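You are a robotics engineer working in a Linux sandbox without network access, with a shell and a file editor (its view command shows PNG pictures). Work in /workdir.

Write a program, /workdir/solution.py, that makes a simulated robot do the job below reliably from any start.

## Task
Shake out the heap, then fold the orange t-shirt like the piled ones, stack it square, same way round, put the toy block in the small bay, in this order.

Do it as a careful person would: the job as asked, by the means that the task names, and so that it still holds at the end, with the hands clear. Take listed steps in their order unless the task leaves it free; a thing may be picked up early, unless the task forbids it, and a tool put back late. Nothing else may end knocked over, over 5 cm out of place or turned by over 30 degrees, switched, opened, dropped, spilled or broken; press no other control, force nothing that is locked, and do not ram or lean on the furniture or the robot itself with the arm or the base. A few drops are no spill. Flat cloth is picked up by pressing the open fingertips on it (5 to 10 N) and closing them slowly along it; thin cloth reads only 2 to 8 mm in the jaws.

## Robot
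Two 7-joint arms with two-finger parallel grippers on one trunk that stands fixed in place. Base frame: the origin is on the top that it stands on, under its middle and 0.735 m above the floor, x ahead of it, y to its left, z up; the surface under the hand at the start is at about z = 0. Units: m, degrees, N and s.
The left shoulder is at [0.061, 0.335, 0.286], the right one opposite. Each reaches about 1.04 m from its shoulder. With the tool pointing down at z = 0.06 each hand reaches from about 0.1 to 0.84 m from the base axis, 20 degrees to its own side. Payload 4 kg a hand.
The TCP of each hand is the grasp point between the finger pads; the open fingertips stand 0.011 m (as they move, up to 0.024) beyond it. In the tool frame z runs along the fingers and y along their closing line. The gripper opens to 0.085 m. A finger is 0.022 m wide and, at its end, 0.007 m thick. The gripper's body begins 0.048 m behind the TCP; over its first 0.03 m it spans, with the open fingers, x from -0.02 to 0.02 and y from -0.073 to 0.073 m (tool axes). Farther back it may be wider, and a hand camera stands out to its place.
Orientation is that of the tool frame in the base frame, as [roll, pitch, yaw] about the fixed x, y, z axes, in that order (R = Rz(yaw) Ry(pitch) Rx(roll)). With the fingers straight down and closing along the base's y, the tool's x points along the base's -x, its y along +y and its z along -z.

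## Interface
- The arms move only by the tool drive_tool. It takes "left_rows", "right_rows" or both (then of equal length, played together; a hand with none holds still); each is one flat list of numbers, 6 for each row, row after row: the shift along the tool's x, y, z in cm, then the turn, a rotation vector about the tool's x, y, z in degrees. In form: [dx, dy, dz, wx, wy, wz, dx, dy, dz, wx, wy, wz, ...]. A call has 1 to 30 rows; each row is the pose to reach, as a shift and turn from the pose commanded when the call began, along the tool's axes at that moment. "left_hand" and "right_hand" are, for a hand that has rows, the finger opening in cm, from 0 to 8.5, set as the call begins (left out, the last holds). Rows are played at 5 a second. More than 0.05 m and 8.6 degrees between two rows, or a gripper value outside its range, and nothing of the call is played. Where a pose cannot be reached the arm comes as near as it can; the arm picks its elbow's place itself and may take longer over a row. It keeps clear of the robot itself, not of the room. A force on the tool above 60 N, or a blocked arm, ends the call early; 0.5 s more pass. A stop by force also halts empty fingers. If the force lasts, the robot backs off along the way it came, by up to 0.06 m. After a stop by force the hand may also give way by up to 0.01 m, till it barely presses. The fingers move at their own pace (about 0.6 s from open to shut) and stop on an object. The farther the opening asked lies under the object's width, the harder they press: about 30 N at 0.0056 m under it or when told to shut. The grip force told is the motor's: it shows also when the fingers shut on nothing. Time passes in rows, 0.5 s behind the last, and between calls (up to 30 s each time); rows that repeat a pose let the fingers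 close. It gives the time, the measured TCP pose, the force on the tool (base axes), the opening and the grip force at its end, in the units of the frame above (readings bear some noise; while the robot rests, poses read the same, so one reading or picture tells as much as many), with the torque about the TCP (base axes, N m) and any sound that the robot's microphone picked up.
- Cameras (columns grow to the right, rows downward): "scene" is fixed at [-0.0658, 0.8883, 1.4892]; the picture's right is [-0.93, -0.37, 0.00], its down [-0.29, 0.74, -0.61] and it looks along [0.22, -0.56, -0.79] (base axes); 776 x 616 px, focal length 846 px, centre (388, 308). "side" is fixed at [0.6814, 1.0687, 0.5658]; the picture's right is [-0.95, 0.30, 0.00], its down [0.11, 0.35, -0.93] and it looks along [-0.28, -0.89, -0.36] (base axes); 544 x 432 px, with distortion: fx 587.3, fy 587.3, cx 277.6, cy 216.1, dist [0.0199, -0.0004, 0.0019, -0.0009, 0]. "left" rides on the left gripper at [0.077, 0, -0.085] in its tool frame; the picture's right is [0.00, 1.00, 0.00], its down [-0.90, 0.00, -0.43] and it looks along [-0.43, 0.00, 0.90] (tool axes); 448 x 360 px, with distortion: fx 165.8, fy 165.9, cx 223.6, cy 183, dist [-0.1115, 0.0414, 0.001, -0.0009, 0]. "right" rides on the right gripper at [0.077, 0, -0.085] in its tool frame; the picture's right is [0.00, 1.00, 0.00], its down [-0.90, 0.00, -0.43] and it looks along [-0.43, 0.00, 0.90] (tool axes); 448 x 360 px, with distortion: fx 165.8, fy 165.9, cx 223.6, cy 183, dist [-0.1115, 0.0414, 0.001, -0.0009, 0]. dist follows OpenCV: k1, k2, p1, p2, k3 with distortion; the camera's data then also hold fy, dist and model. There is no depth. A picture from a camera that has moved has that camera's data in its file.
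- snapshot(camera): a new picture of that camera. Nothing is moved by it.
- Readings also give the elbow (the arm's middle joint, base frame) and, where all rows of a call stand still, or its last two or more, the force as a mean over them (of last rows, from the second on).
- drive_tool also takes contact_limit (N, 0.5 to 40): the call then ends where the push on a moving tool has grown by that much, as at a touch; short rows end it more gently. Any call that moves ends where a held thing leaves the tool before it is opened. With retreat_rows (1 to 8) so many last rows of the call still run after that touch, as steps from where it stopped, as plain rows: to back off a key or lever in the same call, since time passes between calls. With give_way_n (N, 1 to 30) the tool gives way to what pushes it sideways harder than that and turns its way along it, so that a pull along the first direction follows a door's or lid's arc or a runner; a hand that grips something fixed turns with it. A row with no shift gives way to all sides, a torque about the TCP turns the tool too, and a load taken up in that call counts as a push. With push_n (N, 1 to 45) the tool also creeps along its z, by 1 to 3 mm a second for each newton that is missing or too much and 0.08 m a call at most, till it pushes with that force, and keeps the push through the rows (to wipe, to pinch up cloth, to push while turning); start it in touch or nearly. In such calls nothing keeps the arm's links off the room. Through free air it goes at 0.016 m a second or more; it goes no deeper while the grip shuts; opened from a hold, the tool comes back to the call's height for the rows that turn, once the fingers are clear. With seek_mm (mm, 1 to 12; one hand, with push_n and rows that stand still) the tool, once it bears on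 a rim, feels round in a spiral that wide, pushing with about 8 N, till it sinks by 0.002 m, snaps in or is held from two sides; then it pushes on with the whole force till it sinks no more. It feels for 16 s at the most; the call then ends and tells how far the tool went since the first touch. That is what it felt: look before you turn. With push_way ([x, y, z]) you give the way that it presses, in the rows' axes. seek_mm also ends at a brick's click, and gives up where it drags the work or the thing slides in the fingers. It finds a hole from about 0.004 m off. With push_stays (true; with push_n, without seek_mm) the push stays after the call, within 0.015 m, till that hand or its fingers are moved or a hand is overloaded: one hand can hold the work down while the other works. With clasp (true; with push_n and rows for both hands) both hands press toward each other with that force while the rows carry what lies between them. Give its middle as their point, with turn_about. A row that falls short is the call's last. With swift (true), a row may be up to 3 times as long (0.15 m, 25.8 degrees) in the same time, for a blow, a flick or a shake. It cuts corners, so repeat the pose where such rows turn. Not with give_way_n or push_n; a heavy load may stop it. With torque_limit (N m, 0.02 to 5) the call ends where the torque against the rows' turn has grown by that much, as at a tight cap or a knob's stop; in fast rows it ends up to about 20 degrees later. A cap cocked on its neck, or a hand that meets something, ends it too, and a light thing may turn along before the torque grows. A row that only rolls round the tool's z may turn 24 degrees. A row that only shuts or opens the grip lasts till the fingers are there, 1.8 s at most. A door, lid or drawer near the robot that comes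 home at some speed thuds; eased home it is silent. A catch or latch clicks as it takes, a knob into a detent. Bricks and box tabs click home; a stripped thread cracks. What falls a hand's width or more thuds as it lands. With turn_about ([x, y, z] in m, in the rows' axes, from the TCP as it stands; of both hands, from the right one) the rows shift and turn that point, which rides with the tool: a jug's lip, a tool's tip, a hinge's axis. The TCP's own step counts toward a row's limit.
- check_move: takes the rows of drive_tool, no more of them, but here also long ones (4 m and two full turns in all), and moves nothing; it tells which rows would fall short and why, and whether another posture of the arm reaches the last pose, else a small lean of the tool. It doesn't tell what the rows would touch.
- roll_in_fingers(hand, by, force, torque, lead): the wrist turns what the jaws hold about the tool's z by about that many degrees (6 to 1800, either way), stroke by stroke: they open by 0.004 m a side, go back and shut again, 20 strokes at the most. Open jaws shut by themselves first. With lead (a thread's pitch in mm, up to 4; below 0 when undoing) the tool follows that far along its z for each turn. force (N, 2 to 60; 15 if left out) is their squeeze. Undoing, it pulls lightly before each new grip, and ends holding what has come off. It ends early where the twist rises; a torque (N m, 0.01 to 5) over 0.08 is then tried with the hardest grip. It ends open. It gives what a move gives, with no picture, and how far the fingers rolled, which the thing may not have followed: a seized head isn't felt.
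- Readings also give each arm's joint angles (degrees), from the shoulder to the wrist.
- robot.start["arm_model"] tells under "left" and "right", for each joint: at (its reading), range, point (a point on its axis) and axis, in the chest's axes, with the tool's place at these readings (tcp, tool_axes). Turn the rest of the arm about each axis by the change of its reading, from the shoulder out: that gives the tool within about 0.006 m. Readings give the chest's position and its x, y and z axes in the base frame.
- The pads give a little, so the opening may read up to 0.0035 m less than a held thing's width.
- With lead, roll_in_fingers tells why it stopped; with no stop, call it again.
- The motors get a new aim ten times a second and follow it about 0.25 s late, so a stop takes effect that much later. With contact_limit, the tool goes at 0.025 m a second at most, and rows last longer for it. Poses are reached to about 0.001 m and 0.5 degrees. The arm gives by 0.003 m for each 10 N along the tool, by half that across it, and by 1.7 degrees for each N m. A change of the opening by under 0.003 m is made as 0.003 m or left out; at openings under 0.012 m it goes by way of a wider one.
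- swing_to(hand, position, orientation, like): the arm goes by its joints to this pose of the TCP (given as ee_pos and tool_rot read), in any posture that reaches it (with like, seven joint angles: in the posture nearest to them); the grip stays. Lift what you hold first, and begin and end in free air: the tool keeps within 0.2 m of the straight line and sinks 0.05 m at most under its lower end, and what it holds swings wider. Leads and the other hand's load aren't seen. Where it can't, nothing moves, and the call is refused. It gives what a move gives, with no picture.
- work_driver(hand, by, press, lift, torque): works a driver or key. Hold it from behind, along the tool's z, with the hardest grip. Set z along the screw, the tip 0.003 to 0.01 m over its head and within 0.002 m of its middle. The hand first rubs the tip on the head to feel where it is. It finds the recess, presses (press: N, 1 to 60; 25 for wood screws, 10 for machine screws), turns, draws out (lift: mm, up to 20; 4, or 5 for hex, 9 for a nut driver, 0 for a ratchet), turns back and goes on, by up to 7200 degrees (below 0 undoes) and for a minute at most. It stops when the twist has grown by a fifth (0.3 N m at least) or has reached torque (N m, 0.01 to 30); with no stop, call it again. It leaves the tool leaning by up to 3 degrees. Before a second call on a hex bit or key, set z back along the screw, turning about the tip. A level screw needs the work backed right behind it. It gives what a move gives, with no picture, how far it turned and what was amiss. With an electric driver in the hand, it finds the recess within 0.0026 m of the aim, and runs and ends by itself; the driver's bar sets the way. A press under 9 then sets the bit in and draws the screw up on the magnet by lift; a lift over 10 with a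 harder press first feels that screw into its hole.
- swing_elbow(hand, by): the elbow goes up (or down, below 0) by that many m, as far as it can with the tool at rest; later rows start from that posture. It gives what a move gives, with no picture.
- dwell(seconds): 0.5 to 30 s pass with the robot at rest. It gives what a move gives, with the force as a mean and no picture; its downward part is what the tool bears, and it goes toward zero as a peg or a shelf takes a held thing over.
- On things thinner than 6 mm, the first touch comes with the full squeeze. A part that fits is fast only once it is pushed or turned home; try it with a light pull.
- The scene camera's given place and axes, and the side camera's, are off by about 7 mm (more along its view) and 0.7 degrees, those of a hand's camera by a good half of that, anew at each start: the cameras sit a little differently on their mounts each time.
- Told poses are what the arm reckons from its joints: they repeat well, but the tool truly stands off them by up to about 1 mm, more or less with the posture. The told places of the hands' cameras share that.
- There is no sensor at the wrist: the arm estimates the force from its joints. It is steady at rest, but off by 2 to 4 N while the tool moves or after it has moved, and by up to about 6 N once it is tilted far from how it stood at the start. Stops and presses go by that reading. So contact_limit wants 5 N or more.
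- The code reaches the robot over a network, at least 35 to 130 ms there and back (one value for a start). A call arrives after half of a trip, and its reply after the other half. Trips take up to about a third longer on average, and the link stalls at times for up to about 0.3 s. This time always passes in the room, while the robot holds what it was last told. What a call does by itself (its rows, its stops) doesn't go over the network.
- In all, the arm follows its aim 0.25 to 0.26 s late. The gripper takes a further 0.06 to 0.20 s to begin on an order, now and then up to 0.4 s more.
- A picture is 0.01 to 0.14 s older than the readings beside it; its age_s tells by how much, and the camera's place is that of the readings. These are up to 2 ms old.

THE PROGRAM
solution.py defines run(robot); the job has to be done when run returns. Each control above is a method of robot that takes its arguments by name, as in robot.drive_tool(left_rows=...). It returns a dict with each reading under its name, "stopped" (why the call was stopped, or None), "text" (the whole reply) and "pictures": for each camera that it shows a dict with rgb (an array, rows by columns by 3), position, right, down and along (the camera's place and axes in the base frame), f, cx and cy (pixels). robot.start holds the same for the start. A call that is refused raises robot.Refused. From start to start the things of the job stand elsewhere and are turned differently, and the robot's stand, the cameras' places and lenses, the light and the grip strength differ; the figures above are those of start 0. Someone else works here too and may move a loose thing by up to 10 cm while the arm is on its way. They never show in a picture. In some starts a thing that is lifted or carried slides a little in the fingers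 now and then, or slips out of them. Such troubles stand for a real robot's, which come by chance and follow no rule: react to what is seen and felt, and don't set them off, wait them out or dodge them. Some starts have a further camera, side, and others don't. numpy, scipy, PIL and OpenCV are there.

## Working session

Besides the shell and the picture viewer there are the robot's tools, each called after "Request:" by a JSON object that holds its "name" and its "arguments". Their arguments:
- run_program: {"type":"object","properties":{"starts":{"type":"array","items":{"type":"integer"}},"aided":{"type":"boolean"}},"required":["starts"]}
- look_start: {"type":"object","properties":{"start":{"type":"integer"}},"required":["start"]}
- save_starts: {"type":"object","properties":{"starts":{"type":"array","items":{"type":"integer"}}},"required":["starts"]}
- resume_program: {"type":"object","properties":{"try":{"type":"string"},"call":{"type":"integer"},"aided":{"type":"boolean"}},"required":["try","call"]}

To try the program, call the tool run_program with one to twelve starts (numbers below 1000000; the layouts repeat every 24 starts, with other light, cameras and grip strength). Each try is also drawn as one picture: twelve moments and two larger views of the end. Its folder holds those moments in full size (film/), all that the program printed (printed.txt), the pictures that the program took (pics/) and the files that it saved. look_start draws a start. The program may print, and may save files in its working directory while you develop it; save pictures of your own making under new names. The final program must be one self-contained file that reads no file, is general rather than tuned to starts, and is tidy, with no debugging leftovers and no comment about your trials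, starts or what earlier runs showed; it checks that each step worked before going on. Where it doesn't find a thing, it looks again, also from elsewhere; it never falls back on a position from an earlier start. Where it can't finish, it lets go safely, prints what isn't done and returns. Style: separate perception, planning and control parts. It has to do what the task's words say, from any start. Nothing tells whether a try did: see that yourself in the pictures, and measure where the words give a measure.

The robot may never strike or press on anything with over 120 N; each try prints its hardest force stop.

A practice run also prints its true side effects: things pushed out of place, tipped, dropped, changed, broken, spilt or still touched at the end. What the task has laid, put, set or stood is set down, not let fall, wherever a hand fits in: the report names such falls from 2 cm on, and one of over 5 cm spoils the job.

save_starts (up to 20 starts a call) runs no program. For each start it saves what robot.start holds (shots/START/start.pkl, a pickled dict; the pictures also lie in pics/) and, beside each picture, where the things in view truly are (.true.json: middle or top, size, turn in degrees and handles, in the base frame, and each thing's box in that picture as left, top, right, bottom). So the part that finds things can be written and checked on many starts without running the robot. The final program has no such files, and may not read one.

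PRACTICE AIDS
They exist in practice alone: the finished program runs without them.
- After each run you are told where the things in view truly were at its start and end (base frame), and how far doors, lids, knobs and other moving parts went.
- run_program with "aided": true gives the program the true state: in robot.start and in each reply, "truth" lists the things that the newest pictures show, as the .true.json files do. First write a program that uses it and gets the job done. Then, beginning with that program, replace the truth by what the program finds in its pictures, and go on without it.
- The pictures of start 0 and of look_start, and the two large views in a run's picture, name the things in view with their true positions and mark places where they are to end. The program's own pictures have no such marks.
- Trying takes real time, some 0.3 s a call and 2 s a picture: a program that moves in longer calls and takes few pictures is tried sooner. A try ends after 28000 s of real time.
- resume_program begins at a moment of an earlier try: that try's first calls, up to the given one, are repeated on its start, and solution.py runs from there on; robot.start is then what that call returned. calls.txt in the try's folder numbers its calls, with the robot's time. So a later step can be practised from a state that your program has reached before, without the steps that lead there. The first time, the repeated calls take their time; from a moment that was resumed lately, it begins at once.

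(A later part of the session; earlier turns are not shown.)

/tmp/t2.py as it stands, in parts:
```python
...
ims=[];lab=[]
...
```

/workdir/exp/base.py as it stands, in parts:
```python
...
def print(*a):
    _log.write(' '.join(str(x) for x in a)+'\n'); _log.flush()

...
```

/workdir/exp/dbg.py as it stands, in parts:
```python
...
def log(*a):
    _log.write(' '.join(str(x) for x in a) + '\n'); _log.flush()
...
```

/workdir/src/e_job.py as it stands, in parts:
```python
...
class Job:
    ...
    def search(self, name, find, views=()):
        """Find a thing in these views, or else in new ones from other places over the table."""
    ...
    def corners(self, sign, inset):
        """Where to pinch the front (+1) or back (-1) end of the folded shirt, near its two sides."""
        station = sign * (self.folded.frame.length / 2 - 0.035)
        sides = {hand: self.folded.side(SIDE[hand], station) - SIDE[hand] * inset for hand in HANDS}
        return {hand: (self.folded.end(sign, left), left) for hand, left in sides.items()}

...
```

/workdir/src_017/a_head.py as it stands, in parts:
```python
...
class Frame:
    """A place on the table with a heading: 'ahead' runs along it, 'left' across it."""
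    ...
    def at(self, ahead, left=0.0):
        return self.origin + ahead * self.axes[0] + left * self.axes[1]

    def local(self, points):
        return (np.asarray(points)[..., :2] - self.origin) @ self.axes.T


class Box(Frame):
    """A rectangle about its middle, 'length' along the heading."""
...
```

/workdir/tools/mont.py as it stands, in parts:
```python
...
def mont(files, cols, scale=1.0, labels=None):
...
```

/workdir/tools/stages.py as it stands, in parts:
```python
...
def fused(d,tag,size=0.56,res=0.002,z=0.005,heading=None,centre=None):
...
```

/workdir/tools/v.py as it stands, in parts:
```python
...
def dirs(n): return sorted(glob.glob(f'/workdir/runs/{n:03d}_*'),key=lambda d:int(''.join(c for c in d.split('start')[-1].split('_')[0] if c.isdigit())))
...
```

Request:
{"name": "run_program", "arguments": {"starts": [1747,1774,1783,1823,1832,1854,1882,1900,1935,1957,1968,1995], "aided": true}}

```text
start 1747: the program ran to its end; ended at 399 s after 185 calls; force stops 0; side effects: none; picture: runs/018_start1747/film.png
truly, at the start (base frame, m): orange t-shirt middle [0.62, 0.02, 0.032], its own corners (two of the hem, then the upper outer ends) [[0.541, 0.017, 0.001], [0.613, 0.024, 0.001], [0.668, -0.079, 0.001], [0.566, 0.098, 0.001]], the middle of its top edge [0.704, -0.004, 0.005], 21% lying open; toy block middle [0.312, 0.286, 0.02], turned -95.0 degrees; small bay top [0.191, -0.437, 0.005], turned -85.0 degrees; folded teal t-shirt middle [0.36, -0.419, 0.036], turned -84.0 degrees; folded blue t-shirt middle [0.374, -0.422, 0.015], turned -86.0 degrees; memory tray middle [0.329, -0.425, 0.009], turned -85.0 degrees; blue towel middle [0.677, -0.417, 0.01], its own corners [[0.546, -0.601, 0.001], [0.767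, -0.64, 0.001], [0.752, -0.189, 0.001], [0.578, -0.227, 0.001]], 59% lying open; packet of drawing pins middle [0.825, -0.266, 0.021], turned -87.0 degrees; packet of price tags middle [0.821, -0.153, 0.025], turned -93.0 degrees; packet of paper clips middle [0.825, 0.073, 0.021], turned -87.0 degrees
truly, at the end (base frame, m): orange t-shirt middle [0.328, -0.427, 0.064], its own corners (two of the hem, then the upper outer ends) [[0.461, -0.391, 0.063], [0.426, -0.411, 0.064], [0.322, -0.428, 0.058], [0.28, -0.389, 0.077]], the middle of its top edge [0.403, -0.439, 0.062], 25% lying open; toy block middle [0.199, -0.442, 0.025], turned -85.0 degrees; small bay top [0.191, -0.437, 0.005], turned -85.0 degrees; folded teal t-shirt middle [0.36, -0.419, 0.036], turned -84.0 degrees; memory tray middle [0.329, -0.425, 0.009], turned -85.0 degrees; folded blue t-shirt middle [0.374, -0.421, 0.015], turned -86.0 degrees; brown shipping box back bottom flap middle [-0.039, -0.441, -0.123], turned to 0.0 degrees (shut 90.0, open 0.0); brown shipping box front bottom flap middle [-0.039, -0.271, -0.133], turned to 0.0 degrees (shut 90.0, open 0.0); brown shipping box left bottom flap middle [-0.035, -0.236, -0.126], turned to 0.0 degrees (shut 90.0, open 0.0)
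truly, parts that move: brown shipping box left bottom flap turns from 90 (shut) to 0 (open) degrees: 0 at the start, 0 to 0 on the way, 0 at the end; brown shipping box front bottom flap turns from 90 (shut) to 0 (open) degrees: 0 at the start, 0 to 0 on the way, 0 at the end; brown shipping box back bottom flap turns from 90 (shut) to 0 (open) degrees: 0 at the start, 0 to 0 on the way, 0 at the end
The shirt is folded and stacked, and the block is in the small bay.

start 1774: the program ran to its end; ended at 363 s after 160 calls; force stops 0; side effects: none; picture: runs/018_start1774/film.png
truly, at the start (base frame, m): orange t-shirt middle [0.68, -0.056, 0.032], its own corners (two of the hem, then the upper outer ends) [[0.601, -0.06, 0.001], [0.673, -0.052, 0.001], [0.729, -0.154, 0.001], [0.625, 0.021, 0.001]], the middle of its top edge [0.764, -0.078, 0.005], 20% lying open; toy block middle [0.38, 0.27, 0.02], turned -108.0 degrees; small bay top [0.245, -0.483, 0.005], turned -80.0 degrees; folded teal t-shirt middle [0.412, -0.45, 0.036], turned -79.0 degrees; folded blue t-shirt middle [0.426, -0.449, 0.015], turned -81.0 degrees; memory tray middle [0.382, -0.459, 0.009], turned -80.0 degrees; blue towel middle [0.727, -0.417, 0.01], its own corners [[0.596, -0.601, 0.001], [0.817, -0.64, 0.001], [0.802, -0.189, 0.001], [0.628, -0.227, 0.001]], 59% lying open
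truly, at the end (base frame, m): orange t-shirt middle [0.339, -0.432, 0.057], its own corners (two of the hem, then the upper outer ends) [[0.55, -0.491, 0.021], [0.336, -0.475, 0.054], [0.2, -0.459, 0.02], [0.265, -0.454, 0.101]], the middle of its top edge [0.282, -0.442, 0.019], 31% lying open; toy block middle [0.38, 0.27, 0.02], turned -108.0 degrees; small bay top [0.245, -0.483, 0.005], turned -80.0 degrees; folded teal t-shirt middle [0.412, -0.45, 0.036], turned -79.0 degrees; folded blue t-shirt middle [0.426, -0.449, 0.015], turned -81.0 degrees; memory tray middle [0.382, -0.459, 0.009], turned -80.0 degrees
Stopped at stacking it: it does not look right. Not done: stacking it; putting the block in the small bay

start 1783: the program ran to its end; ended at 185 s after 117 calls; force stops 0; side effects: none; picture: runs/018_start1783/film.png
truly, at the start (base frame, m): orange t-shirt middle [0.48, 0.159, 0.032], its own corners (two of the hem, then the upper outer ends) [[0.435, 0.093, 0.001], [0.473, 0.155, 0.001], [0.588, 0.137, 0.001], [0.386, 0.163, 0.001]], the middle of its top edge [0.55, 0.211, 0.005], 21% lying open; toy block middle [0.02, 0.149, 0.02], turned -25.0 degrees; small bay top [0.453, -0.422, 0.005], turned -41.0 degrees; folded teal t-shirt middle [0.563, -0.292, 0.036], turned -40.0 degrees; folded blue t-shirt middle [0.576, -0.285, 0.015], turned -43.0 degrees; memory tray middle [0.545, -0.318, 0.009], turned -41.0 degrees; packet of paper clips middle [0.532, 0.352, 0.021], turned -42.0 degrees
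truly, at the end (base frame, m): orange t-shirt middle [0.267, 0.043, 0.005], its own corners (two of the hem, then the upper outer ends) [[0.323, 0.305, 0.004], [0.535, 0.082, 0.002], [0.292, -0.145, 0.001], [0.102, 0.095, 0.001]], the middle of its top edge [0.132, -0.077, 0.002], 90% lying open; toy block middle [0.02, 0.149, 0.02], turned -25.0 degrees; small bay top [0.453, -0.422, 0.005], turned -41.0 degrees; packet of labels middle [0.452, 0.426, 0.025], turned -48.0 degrees; packet of paper clips middle [0.532, 0.352, 0.021], turned -42.0 degrees; folded teal t-shirt middle [0.563, -0.292, 0.036], turned -40.0 degrees
Stopped at shaking out the shirt: the arms have no clear way. Not done: shaking out the shirt; folding its sides; folding it in half; stacking it; putting the block in the small bay

start 1823: the program ran to its end; ended at 357 s after 156 calls; force stops 0; side effects: none; picture: runs/018_start1823/film.png
truly, at the start (base frame, m): orange t-shirt middle [0.597, 0.271, 0.032], its own corners (two of the hem, then the upper outer ends) [[0.518, 0.274, 0.001], [0.59, 0.275, 0.001], [0.637, 0.168, 0.001], [0.549, 0.353, 0.001]], the middle of its top edge [0.678, 0.241, 0.005], 21% lying open; toy block middle [0.302, 0.579, 0.02], turned -81.0 degrees; small bay top [0.173, -0.102, 0.005], turned -98.0 degrees; folded teal t-shirt middle [0.342, -0.122, 0.036], turned -97.0 degrees; folded blue t-shirt middle [0.351, -0.137, 0.015], turned -99.0 degrees; memory tray middle [0.311, -0.121, 0.009], turned -98.0 degrees
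truly, at the end (base frame, m): orange t-shirt middle [0.27, -0.116, 0.051], its own corners (two of the hem, then the upper outer ends) [[0.488, -0.091, 0.04], [0.42, -0.202, 0.048], [0.149, -0.148, 0.023], [0.145, -0.068, 0.043]], the middle of its top edge [0.163, -0.082, 0.007], 39% lying open; toy block middle [0.302, 0.579, 0.02], turned -81.0 degrees; small bay top [0.173, -0.103, 0.005], turned -98.0 degrees; folded teal t-shirt middle [0.333, -0.126, 0.036], turned -97.0 degrees; folded blue t-shirt middle [0.342, -0.141, 0.015], turned -99.0 degrees; memory tray middle [0.31, -0.122, 0.009], turned -98.0 degrees
truly, parts that move: brown shipping box left bottom flap turns from 90 (shut) to 0 (open) degrees: 0 at the start, 0 to 0 on the way, 0 at the end; brown shipping box front bottom flap turns from 90 (shut) to 0 (open) degrees: 0 at the start, 0 to 0 on the way, 0 at the end; brown shipping box back bottom flap turns from 90 (shut) to 0 (open) degrees: 0 at the start, 0 to 0 on the way, 0 at the end
Stopped at stacking it: it does not look right. Not done: stacking it; putting the block in the small bay

start 1832: the program ran to its end; ended at 355 s after 163 calls; force stops 0; side effects: none; picture: runs/018_start1832/film.png
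truly, at the start (base frame, m): orange t-shirt middle [0.581, 0.02, 0.032], its own corners (two of the hem, then the upper outer ends) [[0.507, -0.01, 0.001], [0.573, 0.021, 0.001], [0.659, -0.058, 0.001], [0.504, 0.075, 0.001]], the middle of its top edge [0.668, 0.025, 0.005], 21% lying open; toy block middle [0.314, 0.282, 0.02], turned -72.0 degrees; small bay top [0.189, -0.429, 0.005], turned -81.0 degrees; folded teal t-shirt middle [0.357, -0.4, 0.036], turned -80.0 degrees; folded blue t-shirt middle [0.371, -0.4, 0.015], turned -83.0 degrees; memory tray middle [0.327, -0.408, 0.009], turned -81.0 degrees
truly, at the end (base frame, m): orange t-shirt middle [0.312, -0.413, 0.053], its own corners (two of the hem, then the upper outer ends) [[0.441, -0.273, 0.035], [0.443, -0.327, 0.066], [0.219, -0.497, 0.041], [0.22, -0.472, 0.054]], the middle of its top edge [0.302, -0.55, 0.016], 33% lying open; toy block middle [0.297, 0.281, 0.02], turned -81.0 degrees; small bay top [0.189, -0.429, 0.005], turned -81.0 degrees; folded teal t-shirt middle [0.357, -0.4, 0.036], turned -80.0 degrees; folded blue t-shirt middle [0.371, -0.4, 0.015], turned -83.0 degrees; memory tray middle [0.327, -0.408, 0.009], turned -81.0 degrees
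Stopped at stacking it: it does not look right. Not done: stacking it; putting the block in the small bay

start 1854: the program ran to its end; ended at 371 s after 166 calls; force stops 0; side effects: none; picture: runs/018_start1854/film.png
truly, at the start (base frame, m): orange t-shirt middle [0.631, -0.012, 0.032], its own corners (two of the hem, then the upper outer ends) [[0.552, -0.016, 0.001], [0.624, -0.008, 0.001], [0.681, -0.11, 0.001], [0.576, 0.065, 0.001]], the middle of its top edge [0.715, -0.034, 0.005], 20% lying open; toy block middle [0.385, 0.291, 0.02], turned -67.0 degrees; small bay top [0.257, -0.448, 0.005], turned -92.0 degrees; folded teal t-shirt middle [0.427, -0.45, 0.036], turned -91.0 degrees; folded blue t-shirt middle [0.437, -0.459, 0.015], turned -93.0 degrees; memory tray middle [0.396, -0.452, 0.009], turned -92.0 degrees
truly, at the end (base frame, m): orange t-shirt middle [0.36, -0.451, 0.045], its own corners (two of the hem, then the upper outer ends) [[0.556, -0.444, 0.03], [0.555, -0.476, 0.04], [0.224, -0.399, 0.019], [0.301, -0.429, 0.047]], the middle of its top edge [0.274, -0.466, 0.008], 37% lying open; toy block middle [0.385, 0.291, 0.02], turned -67.0 degrees; small bay top [0.257, -0.448, 0.005], turned -92.0 degrees; folded teal t-shirt middle [0.424, -0.453, 0.036], turned -88.0 degrees; folded blue t-shirt middle [0.436, -0.459, 0.015], turned -92.0 degrees; memory tray middle [0.396, -0.452, 0.009], turned -92.0 degrees; blue towel middle [0.727, -0.417, 0.01], its own corners [[0.596, -0.601, 0.001], [0.817, -0.64, 0.001], [0.802, -0.189, 0.001], [0.628, -0.227, 0.001]], 59% lying open
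Stopped at stacking it: it does not look right. Not done: stacking it; putting the block in the small bay

start 1882: the program ran to its end; ended at 472 s after 236 calls; force stops 1, the hardest at 65 N; side effects: memory tray was pushed out of place; picture: runs/018_start1882/film.png
truly, at the start (base frame, m): orange t-shirt middle [0.681, 0.275, 0.032], its own corners (two of the hem, then the upper outer ends) [[0.603, 0.288, 0.001], [0.675, 0.28, 0.001], [0.708, 0.169, 0.001], [0.644, 0.362, 0.001]], the middle of its top edge [0.758, 0.235, 0.005], 21% lying open; toy block middle [0.363, 0.556, 0.02], turned -99.0 degrees; small bay top [0.21, -0.212, 0.005], turned -89.0 degrees; folded teal t-shirt middle [0.38, -0.205, 0.036], turned -87.0 degrees; folded blue t-shirt middle [0.391, -0.211, 0.015], turned -90.0 degrees; memory tray middle [0.349, -0.209, 0.009], turned -89.0 degrees
truly, at the end (base frame, m): orange t-shirt middle [0.348, -0.021, 0.066], its own corners (two of the hem, then the upper outer ends) [[0.285, 0.046, 0.05], [0.337, -0.028, 0.07], [0.342, 0.013, 0.048], [0.39, 0.044, 0.048]], the middle of its top edge [0.444, 0.024, 0.049], 20% lying open; toy block middle [0.363, 0.556, 0.02], turned -99.0 degrees; small bay top [0.223, -0.086, 0.005], turned -54.0 degrees; folded teal t-shirt middle [0.321, -0.008, 0.036], turned -48.0 degrees; folded blue t-shirt middle [0.364, -0.014, 0.015], turned -51.0 degrees; memory tray middle [0.335, -0.004, 0.009], turned -54.0 degrees
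truly, parts that move: brown shipping box left bottom flap turns from 90 (shut) to 0 (open) degrees: 0 at the start, 0 to 0 on the way, 0 at the end; brown shipping box front bottom flap turns from 90 (shut) to 0 (open) degrees: 0 at the start, 0 to 0 on the way, 0 at the end; brown shipping box back bottom flap turns from 90 (shut) to 0 (open) degrees: 0 at the start, 0 to 0 on the way, 0 at the end
Stopped at stacking it: it does not look right. Not done: stacking it; putting the block in the small bay

start 1900: the program ran to its end; ended at 369 s after 166 calls; force stops 0; side effects: none; picture: runs/018_start1900/film.png
truly, at the start (base frame, m): orange t-shirt middle [0.723, 0.197, 0.032], its own corners (two of the hem, then the upper outer ends) [[0.643, 0.199, 0.001], [0.716, 0.201, 0.001], [0.763, 0.094, 0.001], [0.675, 0.278, 0.001]], the middle of its top edge [0.804, 0.167, 0.005], 21% lying open; toy block middle [0.382, 0.432, 0.02], turned -116.0 degrees; small bay top [0.252, -0.299, 0.005], turned -76.0 degrees; folded teal t-shirt middle [0.417, -0.256, 0.036], turned -75.0 degrees; folded blue t-shirt middle [0.43, -0.254, 0.015], turned -78.0 degrees; memory tray middle [0.387, -0.266, 0.009], turned -76.0 degrees; blue towel middle [0.727, -0.267, 0.01], its own corners [[0.596, -0.451, 0.001], [0.817, -0.49, 0.001], [0.802, -0.039, 0.001], [0.628, -0.077, 0.001]], 59% lying open
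truly, at the end (base frame, m): orange t-shirt middle [0.365, -0.283, 0.046], its own corners (two of the hem, then the upper outer ends) [[0.524, -0.164, 0.03], [0.548, -0.226, 0.016], [0.233, -0.343, 0.054], [0.253, -0.333, 0.053]], the middle of its top edge [0.261, -0.258, 0.006], 39% lying open; toy block middle [0.382, 0.432, 0.02], turned -116.0 degrees; small bay top [0.252, -0.299, 0.005], turned -76.0 degrees; folded teal t-shirt middle [0.415, -0.258, 0.036], turned -75.0 degrees; folded blue t-shirt middle [0.429, -0.256, 0.015], turned -77.0 degrees; memory tray middle [0.387, -0.266, 0.009], turned -76.0 degrees
Stopped at stacking it: the fingers got no firm hold. Not done: stacking it; putting the block in the small bay

start 1935: the program ran to its end; ended at 352 s after 156 calls; force stops 0; side effects: none; picture: runs/018_start1935/film.png
truly, at the start (base frame, m): orange t-shirt middle [0.62, 0.034, 0.032], its own corners (two of the hem, then the upper outer ends) [[0.542, 0.021, 0.001], [0.613, 0.037, 0.001], [0.679, -0.059, 0.001], [0.557, 0.104, 0.001]], the middle of its top edge [0.706, 0.02, 0.005], 20% lying open; toy block middle [0.385, 0.367, 0.02], turned -74.0 degrees; small bay top [0.243, -0.357, 0.005], turned -92.0 degrees; folded teal t-shirt middle [0.413, -0.359, 0.036], turned -91.0 degrees; folded blue t-shirt middle [0.424, -0.369, 0.015], turned -93.0 degrees; memory tray middle [0.382, -0.362, 0.009], turned -92.0 degrees; blue towel middle [0.727, -0.367, 0.01], its own corners [[0.596, -0.551, 0.001], [0.817, -0.59, 0.001], [0.802, -0.139, 0.001], [0.628, -0.177, 0.001]], 59% lying open
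truly, at the end (base frame, m): orange t-shirt middle [0.351, -0.352, 0.041], its own corners (two of the hem, then the upper outer ends) [[0.556, -0.337, 0.035], [0.55, -0.372, 0.032], [0.258, -0.445, 0.006], [0.216, -0.294, 0.041]], the middle of its top edge [0.3, -0.273, 0.023], 40% lying open; toy block middle [0.385, 0.367, 0.02], turned -74.0 degrees; small bay top [0.243, -0.357, 0.005], turned -92.0 degrees; folded teal t-shirt middle [0.413, -0.359, 0.036], turned -90.0 degrees; folded blue t-shirt middle [0.424, -0.369, 0.015], turned -93.0 degrees; memory tray middle [0.382, -0.362, 0.009], turned -92.0 degrees
truly, parts that move: brown shipping box left bottom flap turns from 90 (shut) to 0 (open) degrees: 0 at the start, 0 to 0 on the way, 0 at the end; brown shipping box front bottom flap turns from 90 (shut) to 0 (open) degrees: 0 at the start, 0 to 0 on the way, 0 at the end; brown shipping box back bottom flap turns from 90 (shut) to 0 (open) degrees: 0 at the start, 0 to 0 on the way, 0 at the end
Stopped at stacking it: it does not look right. Not done: stacking it; putting the block in the small bay

start 1957: the program ran to its end; ended at 424 s after 180 calls; force stops 0; side effects: none; picture: runs/018_start1957/film.png
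truly, at the start (base frame, m): orange t-shirt middle [0.646, -0.011, 0.032], its own corners (two of the hem, then the upper outer ends) [[0.568, 0.003, 0.001], [0.64, -0.006, 0.001], [0.672, -0.118, 0.001], [0.61, 0.077, 0.001]], the middle of its top edge [0.723, -0.051, 0.005], 20% lying open; toy block middle [0.389, 0.256, 0.02], turned -108.0 degrees; small bay top [0.238, -0.431, 0.005], turned -108.0 degrees; folded teal t-shirt middle [0.401, -0.48, 0.036], turned -107.0 degrees; folded blue t-shirt middle [0.407, -0.49, 0.015], turned -109.0 degrees; memory tray middle [0.37, -0.473, 0.009], turned -108.0 degrees
truly, at the end (base frame, m): orange t-shirt middle [0.329, -0.436, 0.054], its own corners (two of the hem, then the upper outer ends) [[0.494, -0.562, 0.047], [0.293, -0.457, 0.06], [0.212, -0.426, 0.009], [0.267, -0.359, 0.056]], the middle of its top edge [0.247, -0.448, 0.007], 32% lying open; toy block middle [0.389, 0.256, 0.02], turned -108.0 degrees; small bay top [0.224, -0.455, 0.005], turned -104.0 degrees; folded teal t-shirt middle [0.389, -0.493, 0.036], turned -104.0 degrees; folded blue t-shirt middle [0.396, -0.506, 0.015], turned -106.0 degrees; memory tray middle [0.359, -0.488, 0.009], turned -104.0 degrees
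Stopped at stacking it: it does not look right. Not done: stacking it; putting the block in the small bay

start 1968: the program ran to its end; ended at 375 s after 176 calls; force stops 0; side effects: none; picture: runs/018_start1968/film.png
truly, at the start (base frame, m): orange t-shirt middle [0.646, -0.04, 0.032], its own corners (two of the hem, then the upper outer ends) [[0.567, -0.034, 0.001], [0.64, -0.036, 0.001], [0.682, -0.145, 0.001], [0.602, 0.043, 0.001]], the middle of its top edge [0.726, -0.074, 0.005], 21% lying open; toy block middle [0.347, 0.271, 0.02], turned -72.0 degrees; small bay top [0.247, -0.442, 0.005], turned -83.0 degrees; folded teal t-shirt middle [0.415, -0.418, 0.036], turned -82.0 degrees; folded blue t-shirt middle [0.429, -0.42, 0.015], turned -85.0 degrees; memory tray middle [0.385, -0.425, 0.009], turned -83.0 degrees; blue towel middle [0.727, -0.417, 0.01], its own corners [[0.596, -0.601, 0.001], [0.817, -0.64, 0.001], [0.802, -0.189, 0.001], [0.628, -0.227, 0.001]], 59% lying open
truly, at the end (base frame, m): orange t-shirt middle [0.392, -0.418, 0.066], its own corners (two of the hem, then the upper outer ends) [[0.501, -0.381, 0.071], [0.499, -0.429, 0.069], [0.395, -0.367, 0.063], [0.322, -0.35, 0.08]], the middle of its top edge [0.472, -0.43, 0.062], 23% lying open; toy block middle [0.253, -0.444, 0.025], turned 98.0 degrees; small bay top [0.247, -0.442, 0.005], turned -83.0 degrees; folded teal t-shirt middle [0.415, -0.419, 0.036], turned -82.0 degrees; memory tray middle [0.385, -0.425, 0.009], turned -83.0 degrees; folded blue t-shirt middle [0.429, -0.42, 0.015], turned -84.0 degrees
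The shirt is folded and stacked, and the block is in the small bay.

start 1995: the program ran to its end; ended at 316 s after 138 calls; force stops 0; side effects: none; picture: runs/018_start1995/film.png
truly, at the start (base frame, m): orange t-shirt middle [0.709, 0.169, 0.032], its own corners (two of the hem, then the upper outer ends) [[0.632, 0.151, 0.001], [0.702, 0.171, 0.001], [0.774, 0.08, 0.001], [0.643, 0.235, 0.001]], the middle of its top edge [0.796, 0.16, 0.005], 20% lying open; toy block middle [0.388, 0.463, 0.02], turned -97.0 degrees; small bay top [0.234, -0.313, 0.005], turned -68.0 degrees; folded teal t-shirt middle [0.39, -0.246, 0.036], turned -67.0 degrees; folded blue t-shirt middle [0.403, -0.25, 0.015], turned -69.0 degrees; memory tray middle [0.363, -0.261, 0.009], turned -68.0 degrees; blue towel middle [0.727, -0.267, 0.01], its own corners [[0.596, -0.451, 0.001], [0.817, -0.49, 0.001], [0.802, -0.039, 0.001], [0.628, -0.077, 0.001]], 59% lying open
truly, at the end (base frame, m): orange t-shirt middle [0.38, -0.258, 0.066], its own corners (two of the hem, then the upper outer ends) [[0.459, -0.152, 0.062], [0.493, -0.218, 0.079], [0.373, -0.258, 0.058], [0.347, -0.246, 0.082]], the middle of its top edge [0.457, -0.293, 0.076], 27% lying open; toy block middle [0.388, 0.463, 0.02], turned -97.0 degrees; small bay top [0.234, -0.313, 0.005], turned -68.0 degrees; folded teal t-shirt middle [0.391, -0.246, 0.036], turned -67.0 degrees; folded blue t-shirt middle [0.403, -0.25, 0.015], turned -69.0 degrees; memory tray middle [0.363, -0.261, 0.009], turned -68.0 degrees
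Stopped at stacking it: it does not look right. Not done: stacking it; putting the block in the small bay
```

```bash
cd /workdir && python -m tools.cyc 18 | grep -v '^$' | cut -c1-260; python -m tools.seq 18 1747 1774 1832 1854 1900 1935 1968 1995
```

```text
1747 [F L136 t-5] heap 2.4/2.7 [F L281 t-6] flap 3.2/2.7 hem15,10 [F L393 t-2] draw 3.6/3.6 hem55,53 [F L399 t3] draw 4.4/4.8 hem45,37 [T L396 t1] 3.2/3.2 3.2/2.7 4.1/4.1 7.1/4.4 3.6/3.6 4.1/3.6 39.9/20.4
1774 [F L130 t-3] heap 3.6/3.1 [F L286 t-4] flap 3.1/2.5 hem110,64 [F L362 t11] draw 2.5/2.8 hem40,56 [F L388 t8] draw 2.5/3.1 hem41,45 [T L392 t4] 2.5/3.1 3.1/2.5 3.9/4.8 4.8/2.8 3.1/2.0 4.5/2.5
1783 [F L139 t-20] heap!45.9 3.2/2.8 [F L282 t-8] flap 0.0/3.6 2.0/3.6 hem12,3 [F L391 t-1] draw!32.5 2.8/2.4 <SETBACK spread stopped in row 7 (left hand): the arm was blocked (arm > hem31,32 [F L398 t3] draw!89.8 <SETBACK spread the arms have no clear way> [F
1823 [F L138 t8] heap 2.4/3.2 [F L278 t-4] flap 2.4/3.2 hem26,12 [F L391 t1] draw 2.4/2.4 hem35,25 [F L400 t3] draw 7.7/2.9 hem42,39 [T L398 t4] 2.4/1.9 2.9/2.4 3.5/3.2 4.5/2.9 2.9/3.2 1.9/1.6
1832 [F L136 t-22] heap 1.9/3.2 [F L285 t-5] flap 2.6/3.5 hem19,16 [F L393 t-0] draw 2.6/2.6 hem39,37 [F L396 t-9] draw 2.6/2.6 hem48,36 [T L402 t-4] 1.9/2.9 1.3/2.6 2.6/2.6 8.3/6.1 3.8/4.5 3.8/3.2 3.5/3.5
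1854 [F L133 t-16] heap 2.4/2.4 [F L282 t-5] flap 1.9/3.5 hem33,14 [F L380 t-1] draw 3.5/7.3 hem81,57 [F L385 t6] draw 3.2/3.2 hem62,52 [T L388 t4] 2.4/2.7 2.7/2.4 6.5/2.7 7.3/5.7 1.9/2.4 2.7/3.2
1882 [F L131 t28] heap 1.9/3.1 [F L270 t-6] flap 0.0/3.7 0.0/3.7 1.5/3.7 hem79,114 [F L331 t-3] close 3.1/3.7 close close 4.3/4.7 [F L257 t2] flap 1.9/2.8 hem25,15 [F L386 t-3] draw 2.8/7.1 hem46,30 [F L401 t-2] draw!19.0 3.1/25.7 <REFUSED swing_to {'hand': 'l
1900 [F L140 t-6] heap 2.1/2.8 [F L280 t-2] flap 2.8/3.5 hem20,21 [F L394 t1] draw 4.9/2.4 hem72,48 [F L398 t-0] draw 3.2/3.5 hem47,42 [T L408 t0] 2.4/2.4 2.4/2.4 4.9/7.7 7.7/4.9 2.4/3.2 0.0/0.0 0.0/0.0 0.0/0.0 0.0/0.0
1935 [F L129 t-16] heap 2.1/2.7 [F L281 t-5] flap 2.7/2.7 hem7,7 [F L398 t-1] draw 3.2/6.3 hem41,41 [F L405 t1] draw 3.2/3.2 hem48,39 [T L404 t-1] 2.3/2.1 2.3/2.3 4.0/6.3 6.3/4.0 2.1/2.1 3.6/3.2
1957 [F L132 t15] heap 3.7/2.3 [F L276 t-3] flap 0.0/3.2 2.1/3.2 hem16,31 [F L383 t4] draw 3.7/2.3 hem80,66 [F L378 t3] draw 3.9/2.8 hem74,60 [T L382 t3] 2.3/2.1 2.8/2.3 4.4/3.9 4.4/3.7 2.1/3.9 1.2/0.0 2.1/1.6
1968 [F L124 t17] heap 2.9/3.5 [F L285 t-5] flap 1.9/3.5 hem11,15 [F L391 t1] draw 3.5/5.6 hem46,38 [F L398 t2] draw 8.0/2.9 hem44,45 [T L401 t-5] 2.4/3.2 2.4/4.0 4.0/4.5 7.2/6.4 4.5/5.1 24.8/40.0
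1995 [F L132 t-15] heap 3.2/2.5 [F L282 t-4] flap 2.7/3.2 hem4,13 [F L396 t-0] draw 3.5/2.5 hem36,27 [T L416 t3] 2.7/3.2 2.5/3.2 6.5/2.7 8.5/7.5 0.0/3.2 2.0/3.2 3.5/8.0
```

View /workdir/out/a.png

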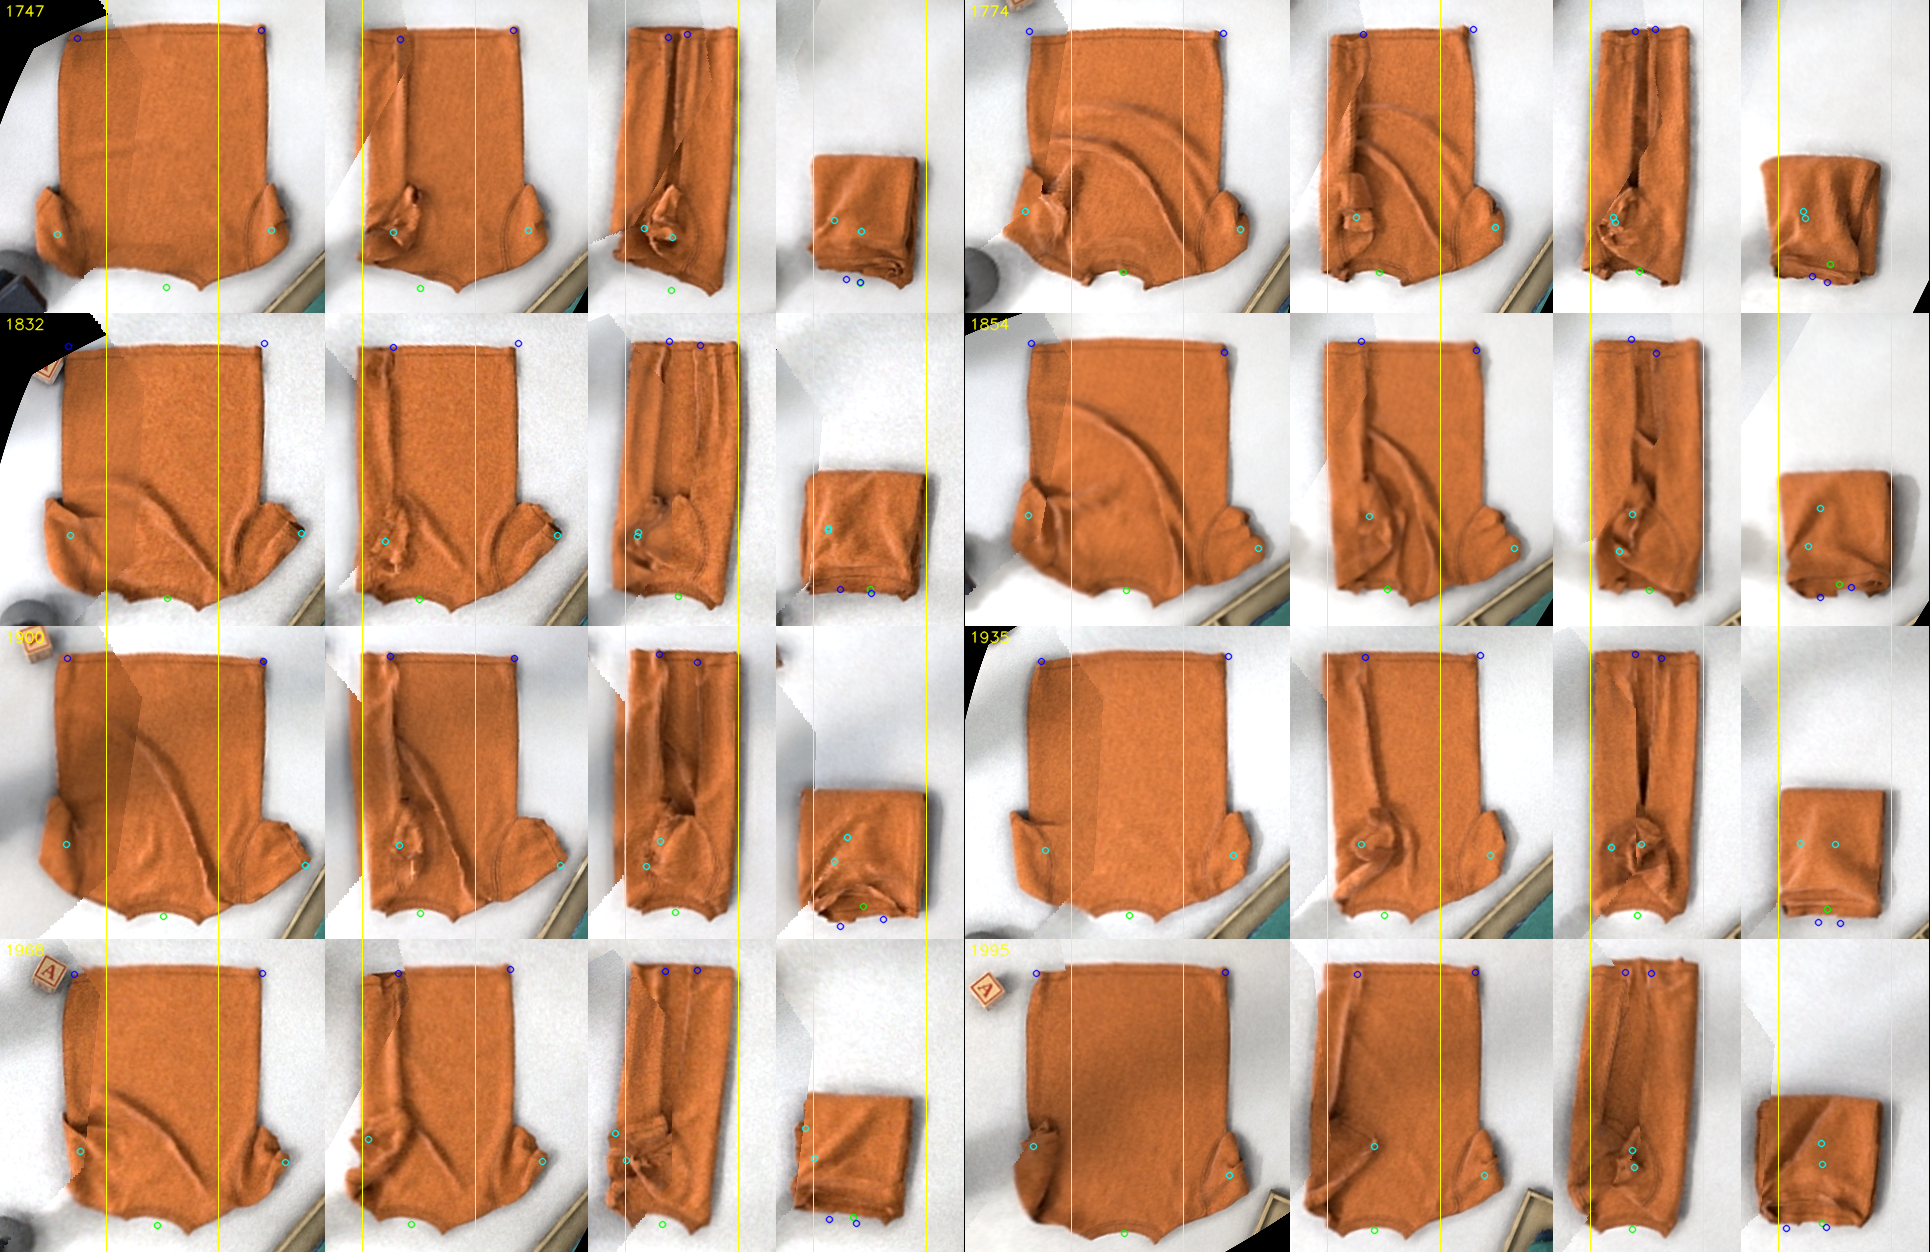

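```bash
cd /workdir && cat > tools/first.py <<'EOF'
"""python -m tools.first RUN tag: overhead of the pile at a tagged look, with the log's measures"""
from tools.s import *
from tools.stages import fused
import re
S=mod(); ims=[];lab=[]; tag=sys.argv[2]
for d in dirs(int(sys.argv[1])):
    n=d.split('start')[-1]; txt=open(d+'/log.txt').read()
    P=re.findall(r'pile true \[(.*?)\] (\S+)',txt); m=re.findall(r'= is_stacked (\w+) \[(.*?)\] (\S+) (\S+) x (\S+) all (\[.*?\]) widths (\[.*?\]) off (\[.*?\]) (\S+)',txt)
    if not P or not os.path.exists(f'{d}/{tag}_right.pkl'): continue
    F=S.Frame(np.array(P[0][0].split(),float),float(P[0][1])); res=0.0011
    if m: m=m[0]; print(n,m[0],m[3],m[4],m[5],m[7],m[8])
    o=fused(d,tag,(0.34,0.28),res,0.06,F.heading,F.at(-0.01)); H,W=o.shape[:2]; G=S.Frame(F.at(-0.01),F.heading)
    q=G.local(S.Box(F.origin,F.heading,.217,.178).corners()); cv2.polylines(o,[np.c_[W/2-q[:,1]/res,H/2-q[:,0]/res].astype(np.int32)],True,(0,255,255),1,cv2.LINE_AA)
    ims.append(o); lab.append(n)
cv2.imwrite('out/a.png',mont(ims,6,1.0,lab))
EOF
python -m tools.first 18 s5
```

```text
1747 False 0.191 0.167 [0.202 0.177] [0.037 0.014] -5.7
1774 False 0.219 0.156 [0.26  0.174] [ 0.012 -0.011] 22.2
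1823 False 0.297 0.171 [0.328 0.203] [-0.026  0.042] -20.6
1832 False 0.235 0.165 [0.255 0.186] [ 0.01  -0.025] 13.9
1854 False 0.189 0.169 [0.197 0.186] [0.038 0.007] -1.5
1882 False 0.189 0.154 [0.237 0.172] [ 0.019 -0.043] -21.7
1900 False 0.311 0.165 [0.348 0.191] [-0.018  0.051] -23.6
1935 False 0.218 0.166 [0.24  0.184] [ 0.017 -0.004] -6.3
1957 False 0.224 0.149 [0.259 0.17 ] [ 0.008 -0.027] 20.3
1968 False 0.188 0.183 [0.2   0.191] [0.026 0.009] 1.9
1995 False 0.193 0.194 [0.205 0.209] [0.033 0.005] 4.6
```

View /workdir/out/a.png

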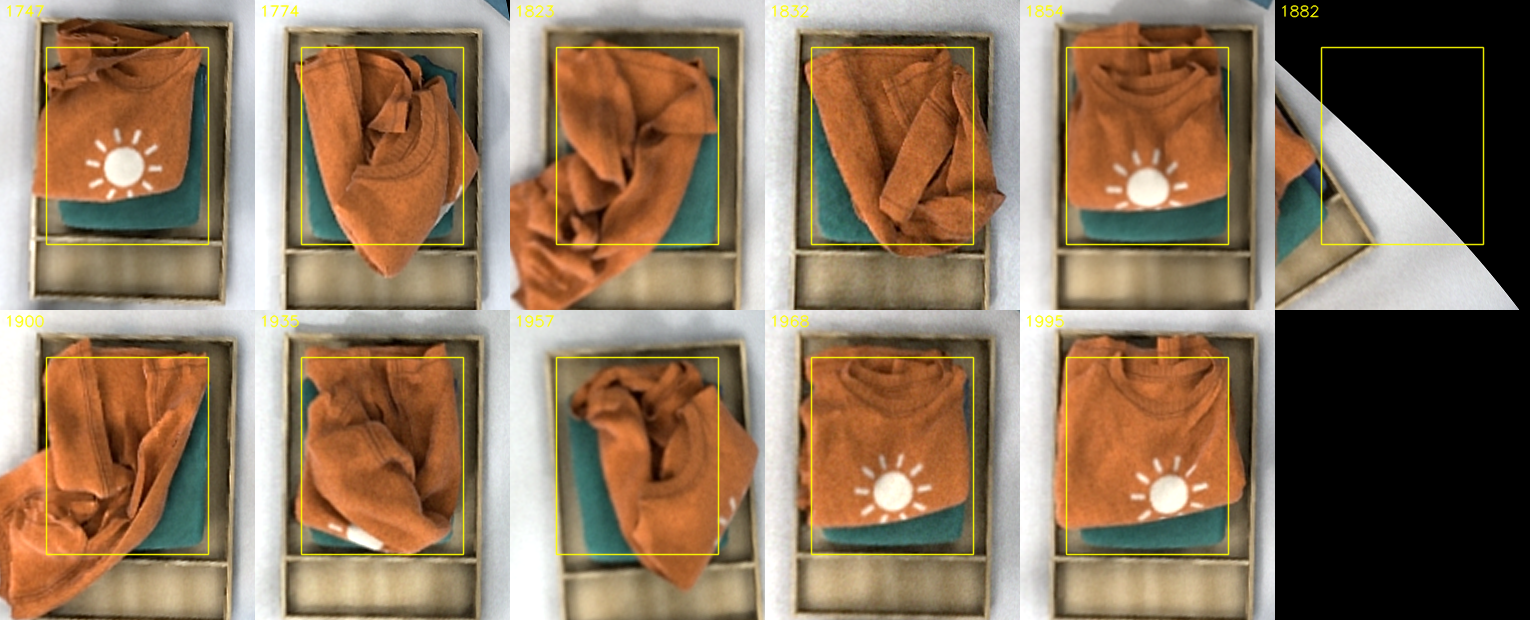

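```bash
cd /workdir && cat > tools/flap2.py <<'EOF'
"""python -m tools.flap2 RUN starts: before and after the collar is opened"""
from tools.s import *
from tools.stages import fused
import re,ast
S=mod()
def events(d):
    L=open(d+'/log.txt').read().split('\n'); name=None; out=[]; tag=None; truth=None
    for k,l in enumerate(L):
        if ' snap ' in l: name=l.split()[-1].split('_')[0]
        if l.startswith('  truth'):
            m=re.match(r'  truth (\[.*?\]) (\[\[.*?\]\]) (\[.*?\]) ',l); truth=[np.array(ast.literal_eval(x)) for x in m.groups()]
        if l.startswith('= is_spread'): out.append(dict(line=l,name=name,truth=truth,tag=None,grips=[]))
        if ' strain ' in l and out and l.split()[0] in ('flap','draw'): out[-1]['tag']=l.split()[0]
        if re.search(r"_hand': 0[,}]",l) and 'drive_tool' in l and out: out[-1]['grips']=[(np.array(ast.literal_eval(re.search(r'\[.*?\]',q)[0])),float(re.search(r'w (\S+)',q)[1])) for q in L[k+1:k+3]] if not out[-1].get('done') else out[-1]['grips']
        if l.startswith('= spread') and out: out[-1]['done']=True
    return out
if __name__=='__main__':
  ims=[];lab=[];res=0.0011
  for a in sys.argv[1:]:
    d=glob.glob(f'/workdir/runs/*_start{a}')[-1]; E=events(d); i=next(i for i,e in enumerate(E) if e['tag']=='flap'); row=[]
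    for e,c in ((E[i],-0.23),(E[i+1],-0.31)):
        m=re.search(r'\[(.*?)\] (\S+)',e['line']); F=S.Frame(np.array(m[1].split(),float),float(m[2])); G=S.Frame(F.at(c),F.heading)
        o=fused(d,e['name'],(0.19,0.52),res,0.005,F.heading,G.origin); H,W=o.shape[:2]
        for q,col in [(e['truth'][2],(0,255,0))]+[(q,(255,255,0)) for q in e['truth'][1][2:]]+[(g[0],(255,0,0)) for g in e['grips'] if e is E[i]]:
            x,y=G.local(q); cv2.circle(o,(int(W/2-y/res),int(H/2-x/res)),4,col,1,cv2.LINE_AA)
        row.append(o)
    ims.append(np.hstack(row)); lab.append(a+' %.1f/%.1f'%tuple(1000*g[1] for g in E[i]['grips']))
  cv2.imwrite('out/a.png',mont(ims,2,1.0,lab))
EOF
python -m tools.flap2 1747 1935 1995 1823 1832 1854 1900 1968 1957 1618 1671 1516
```

```text
(no output)
```

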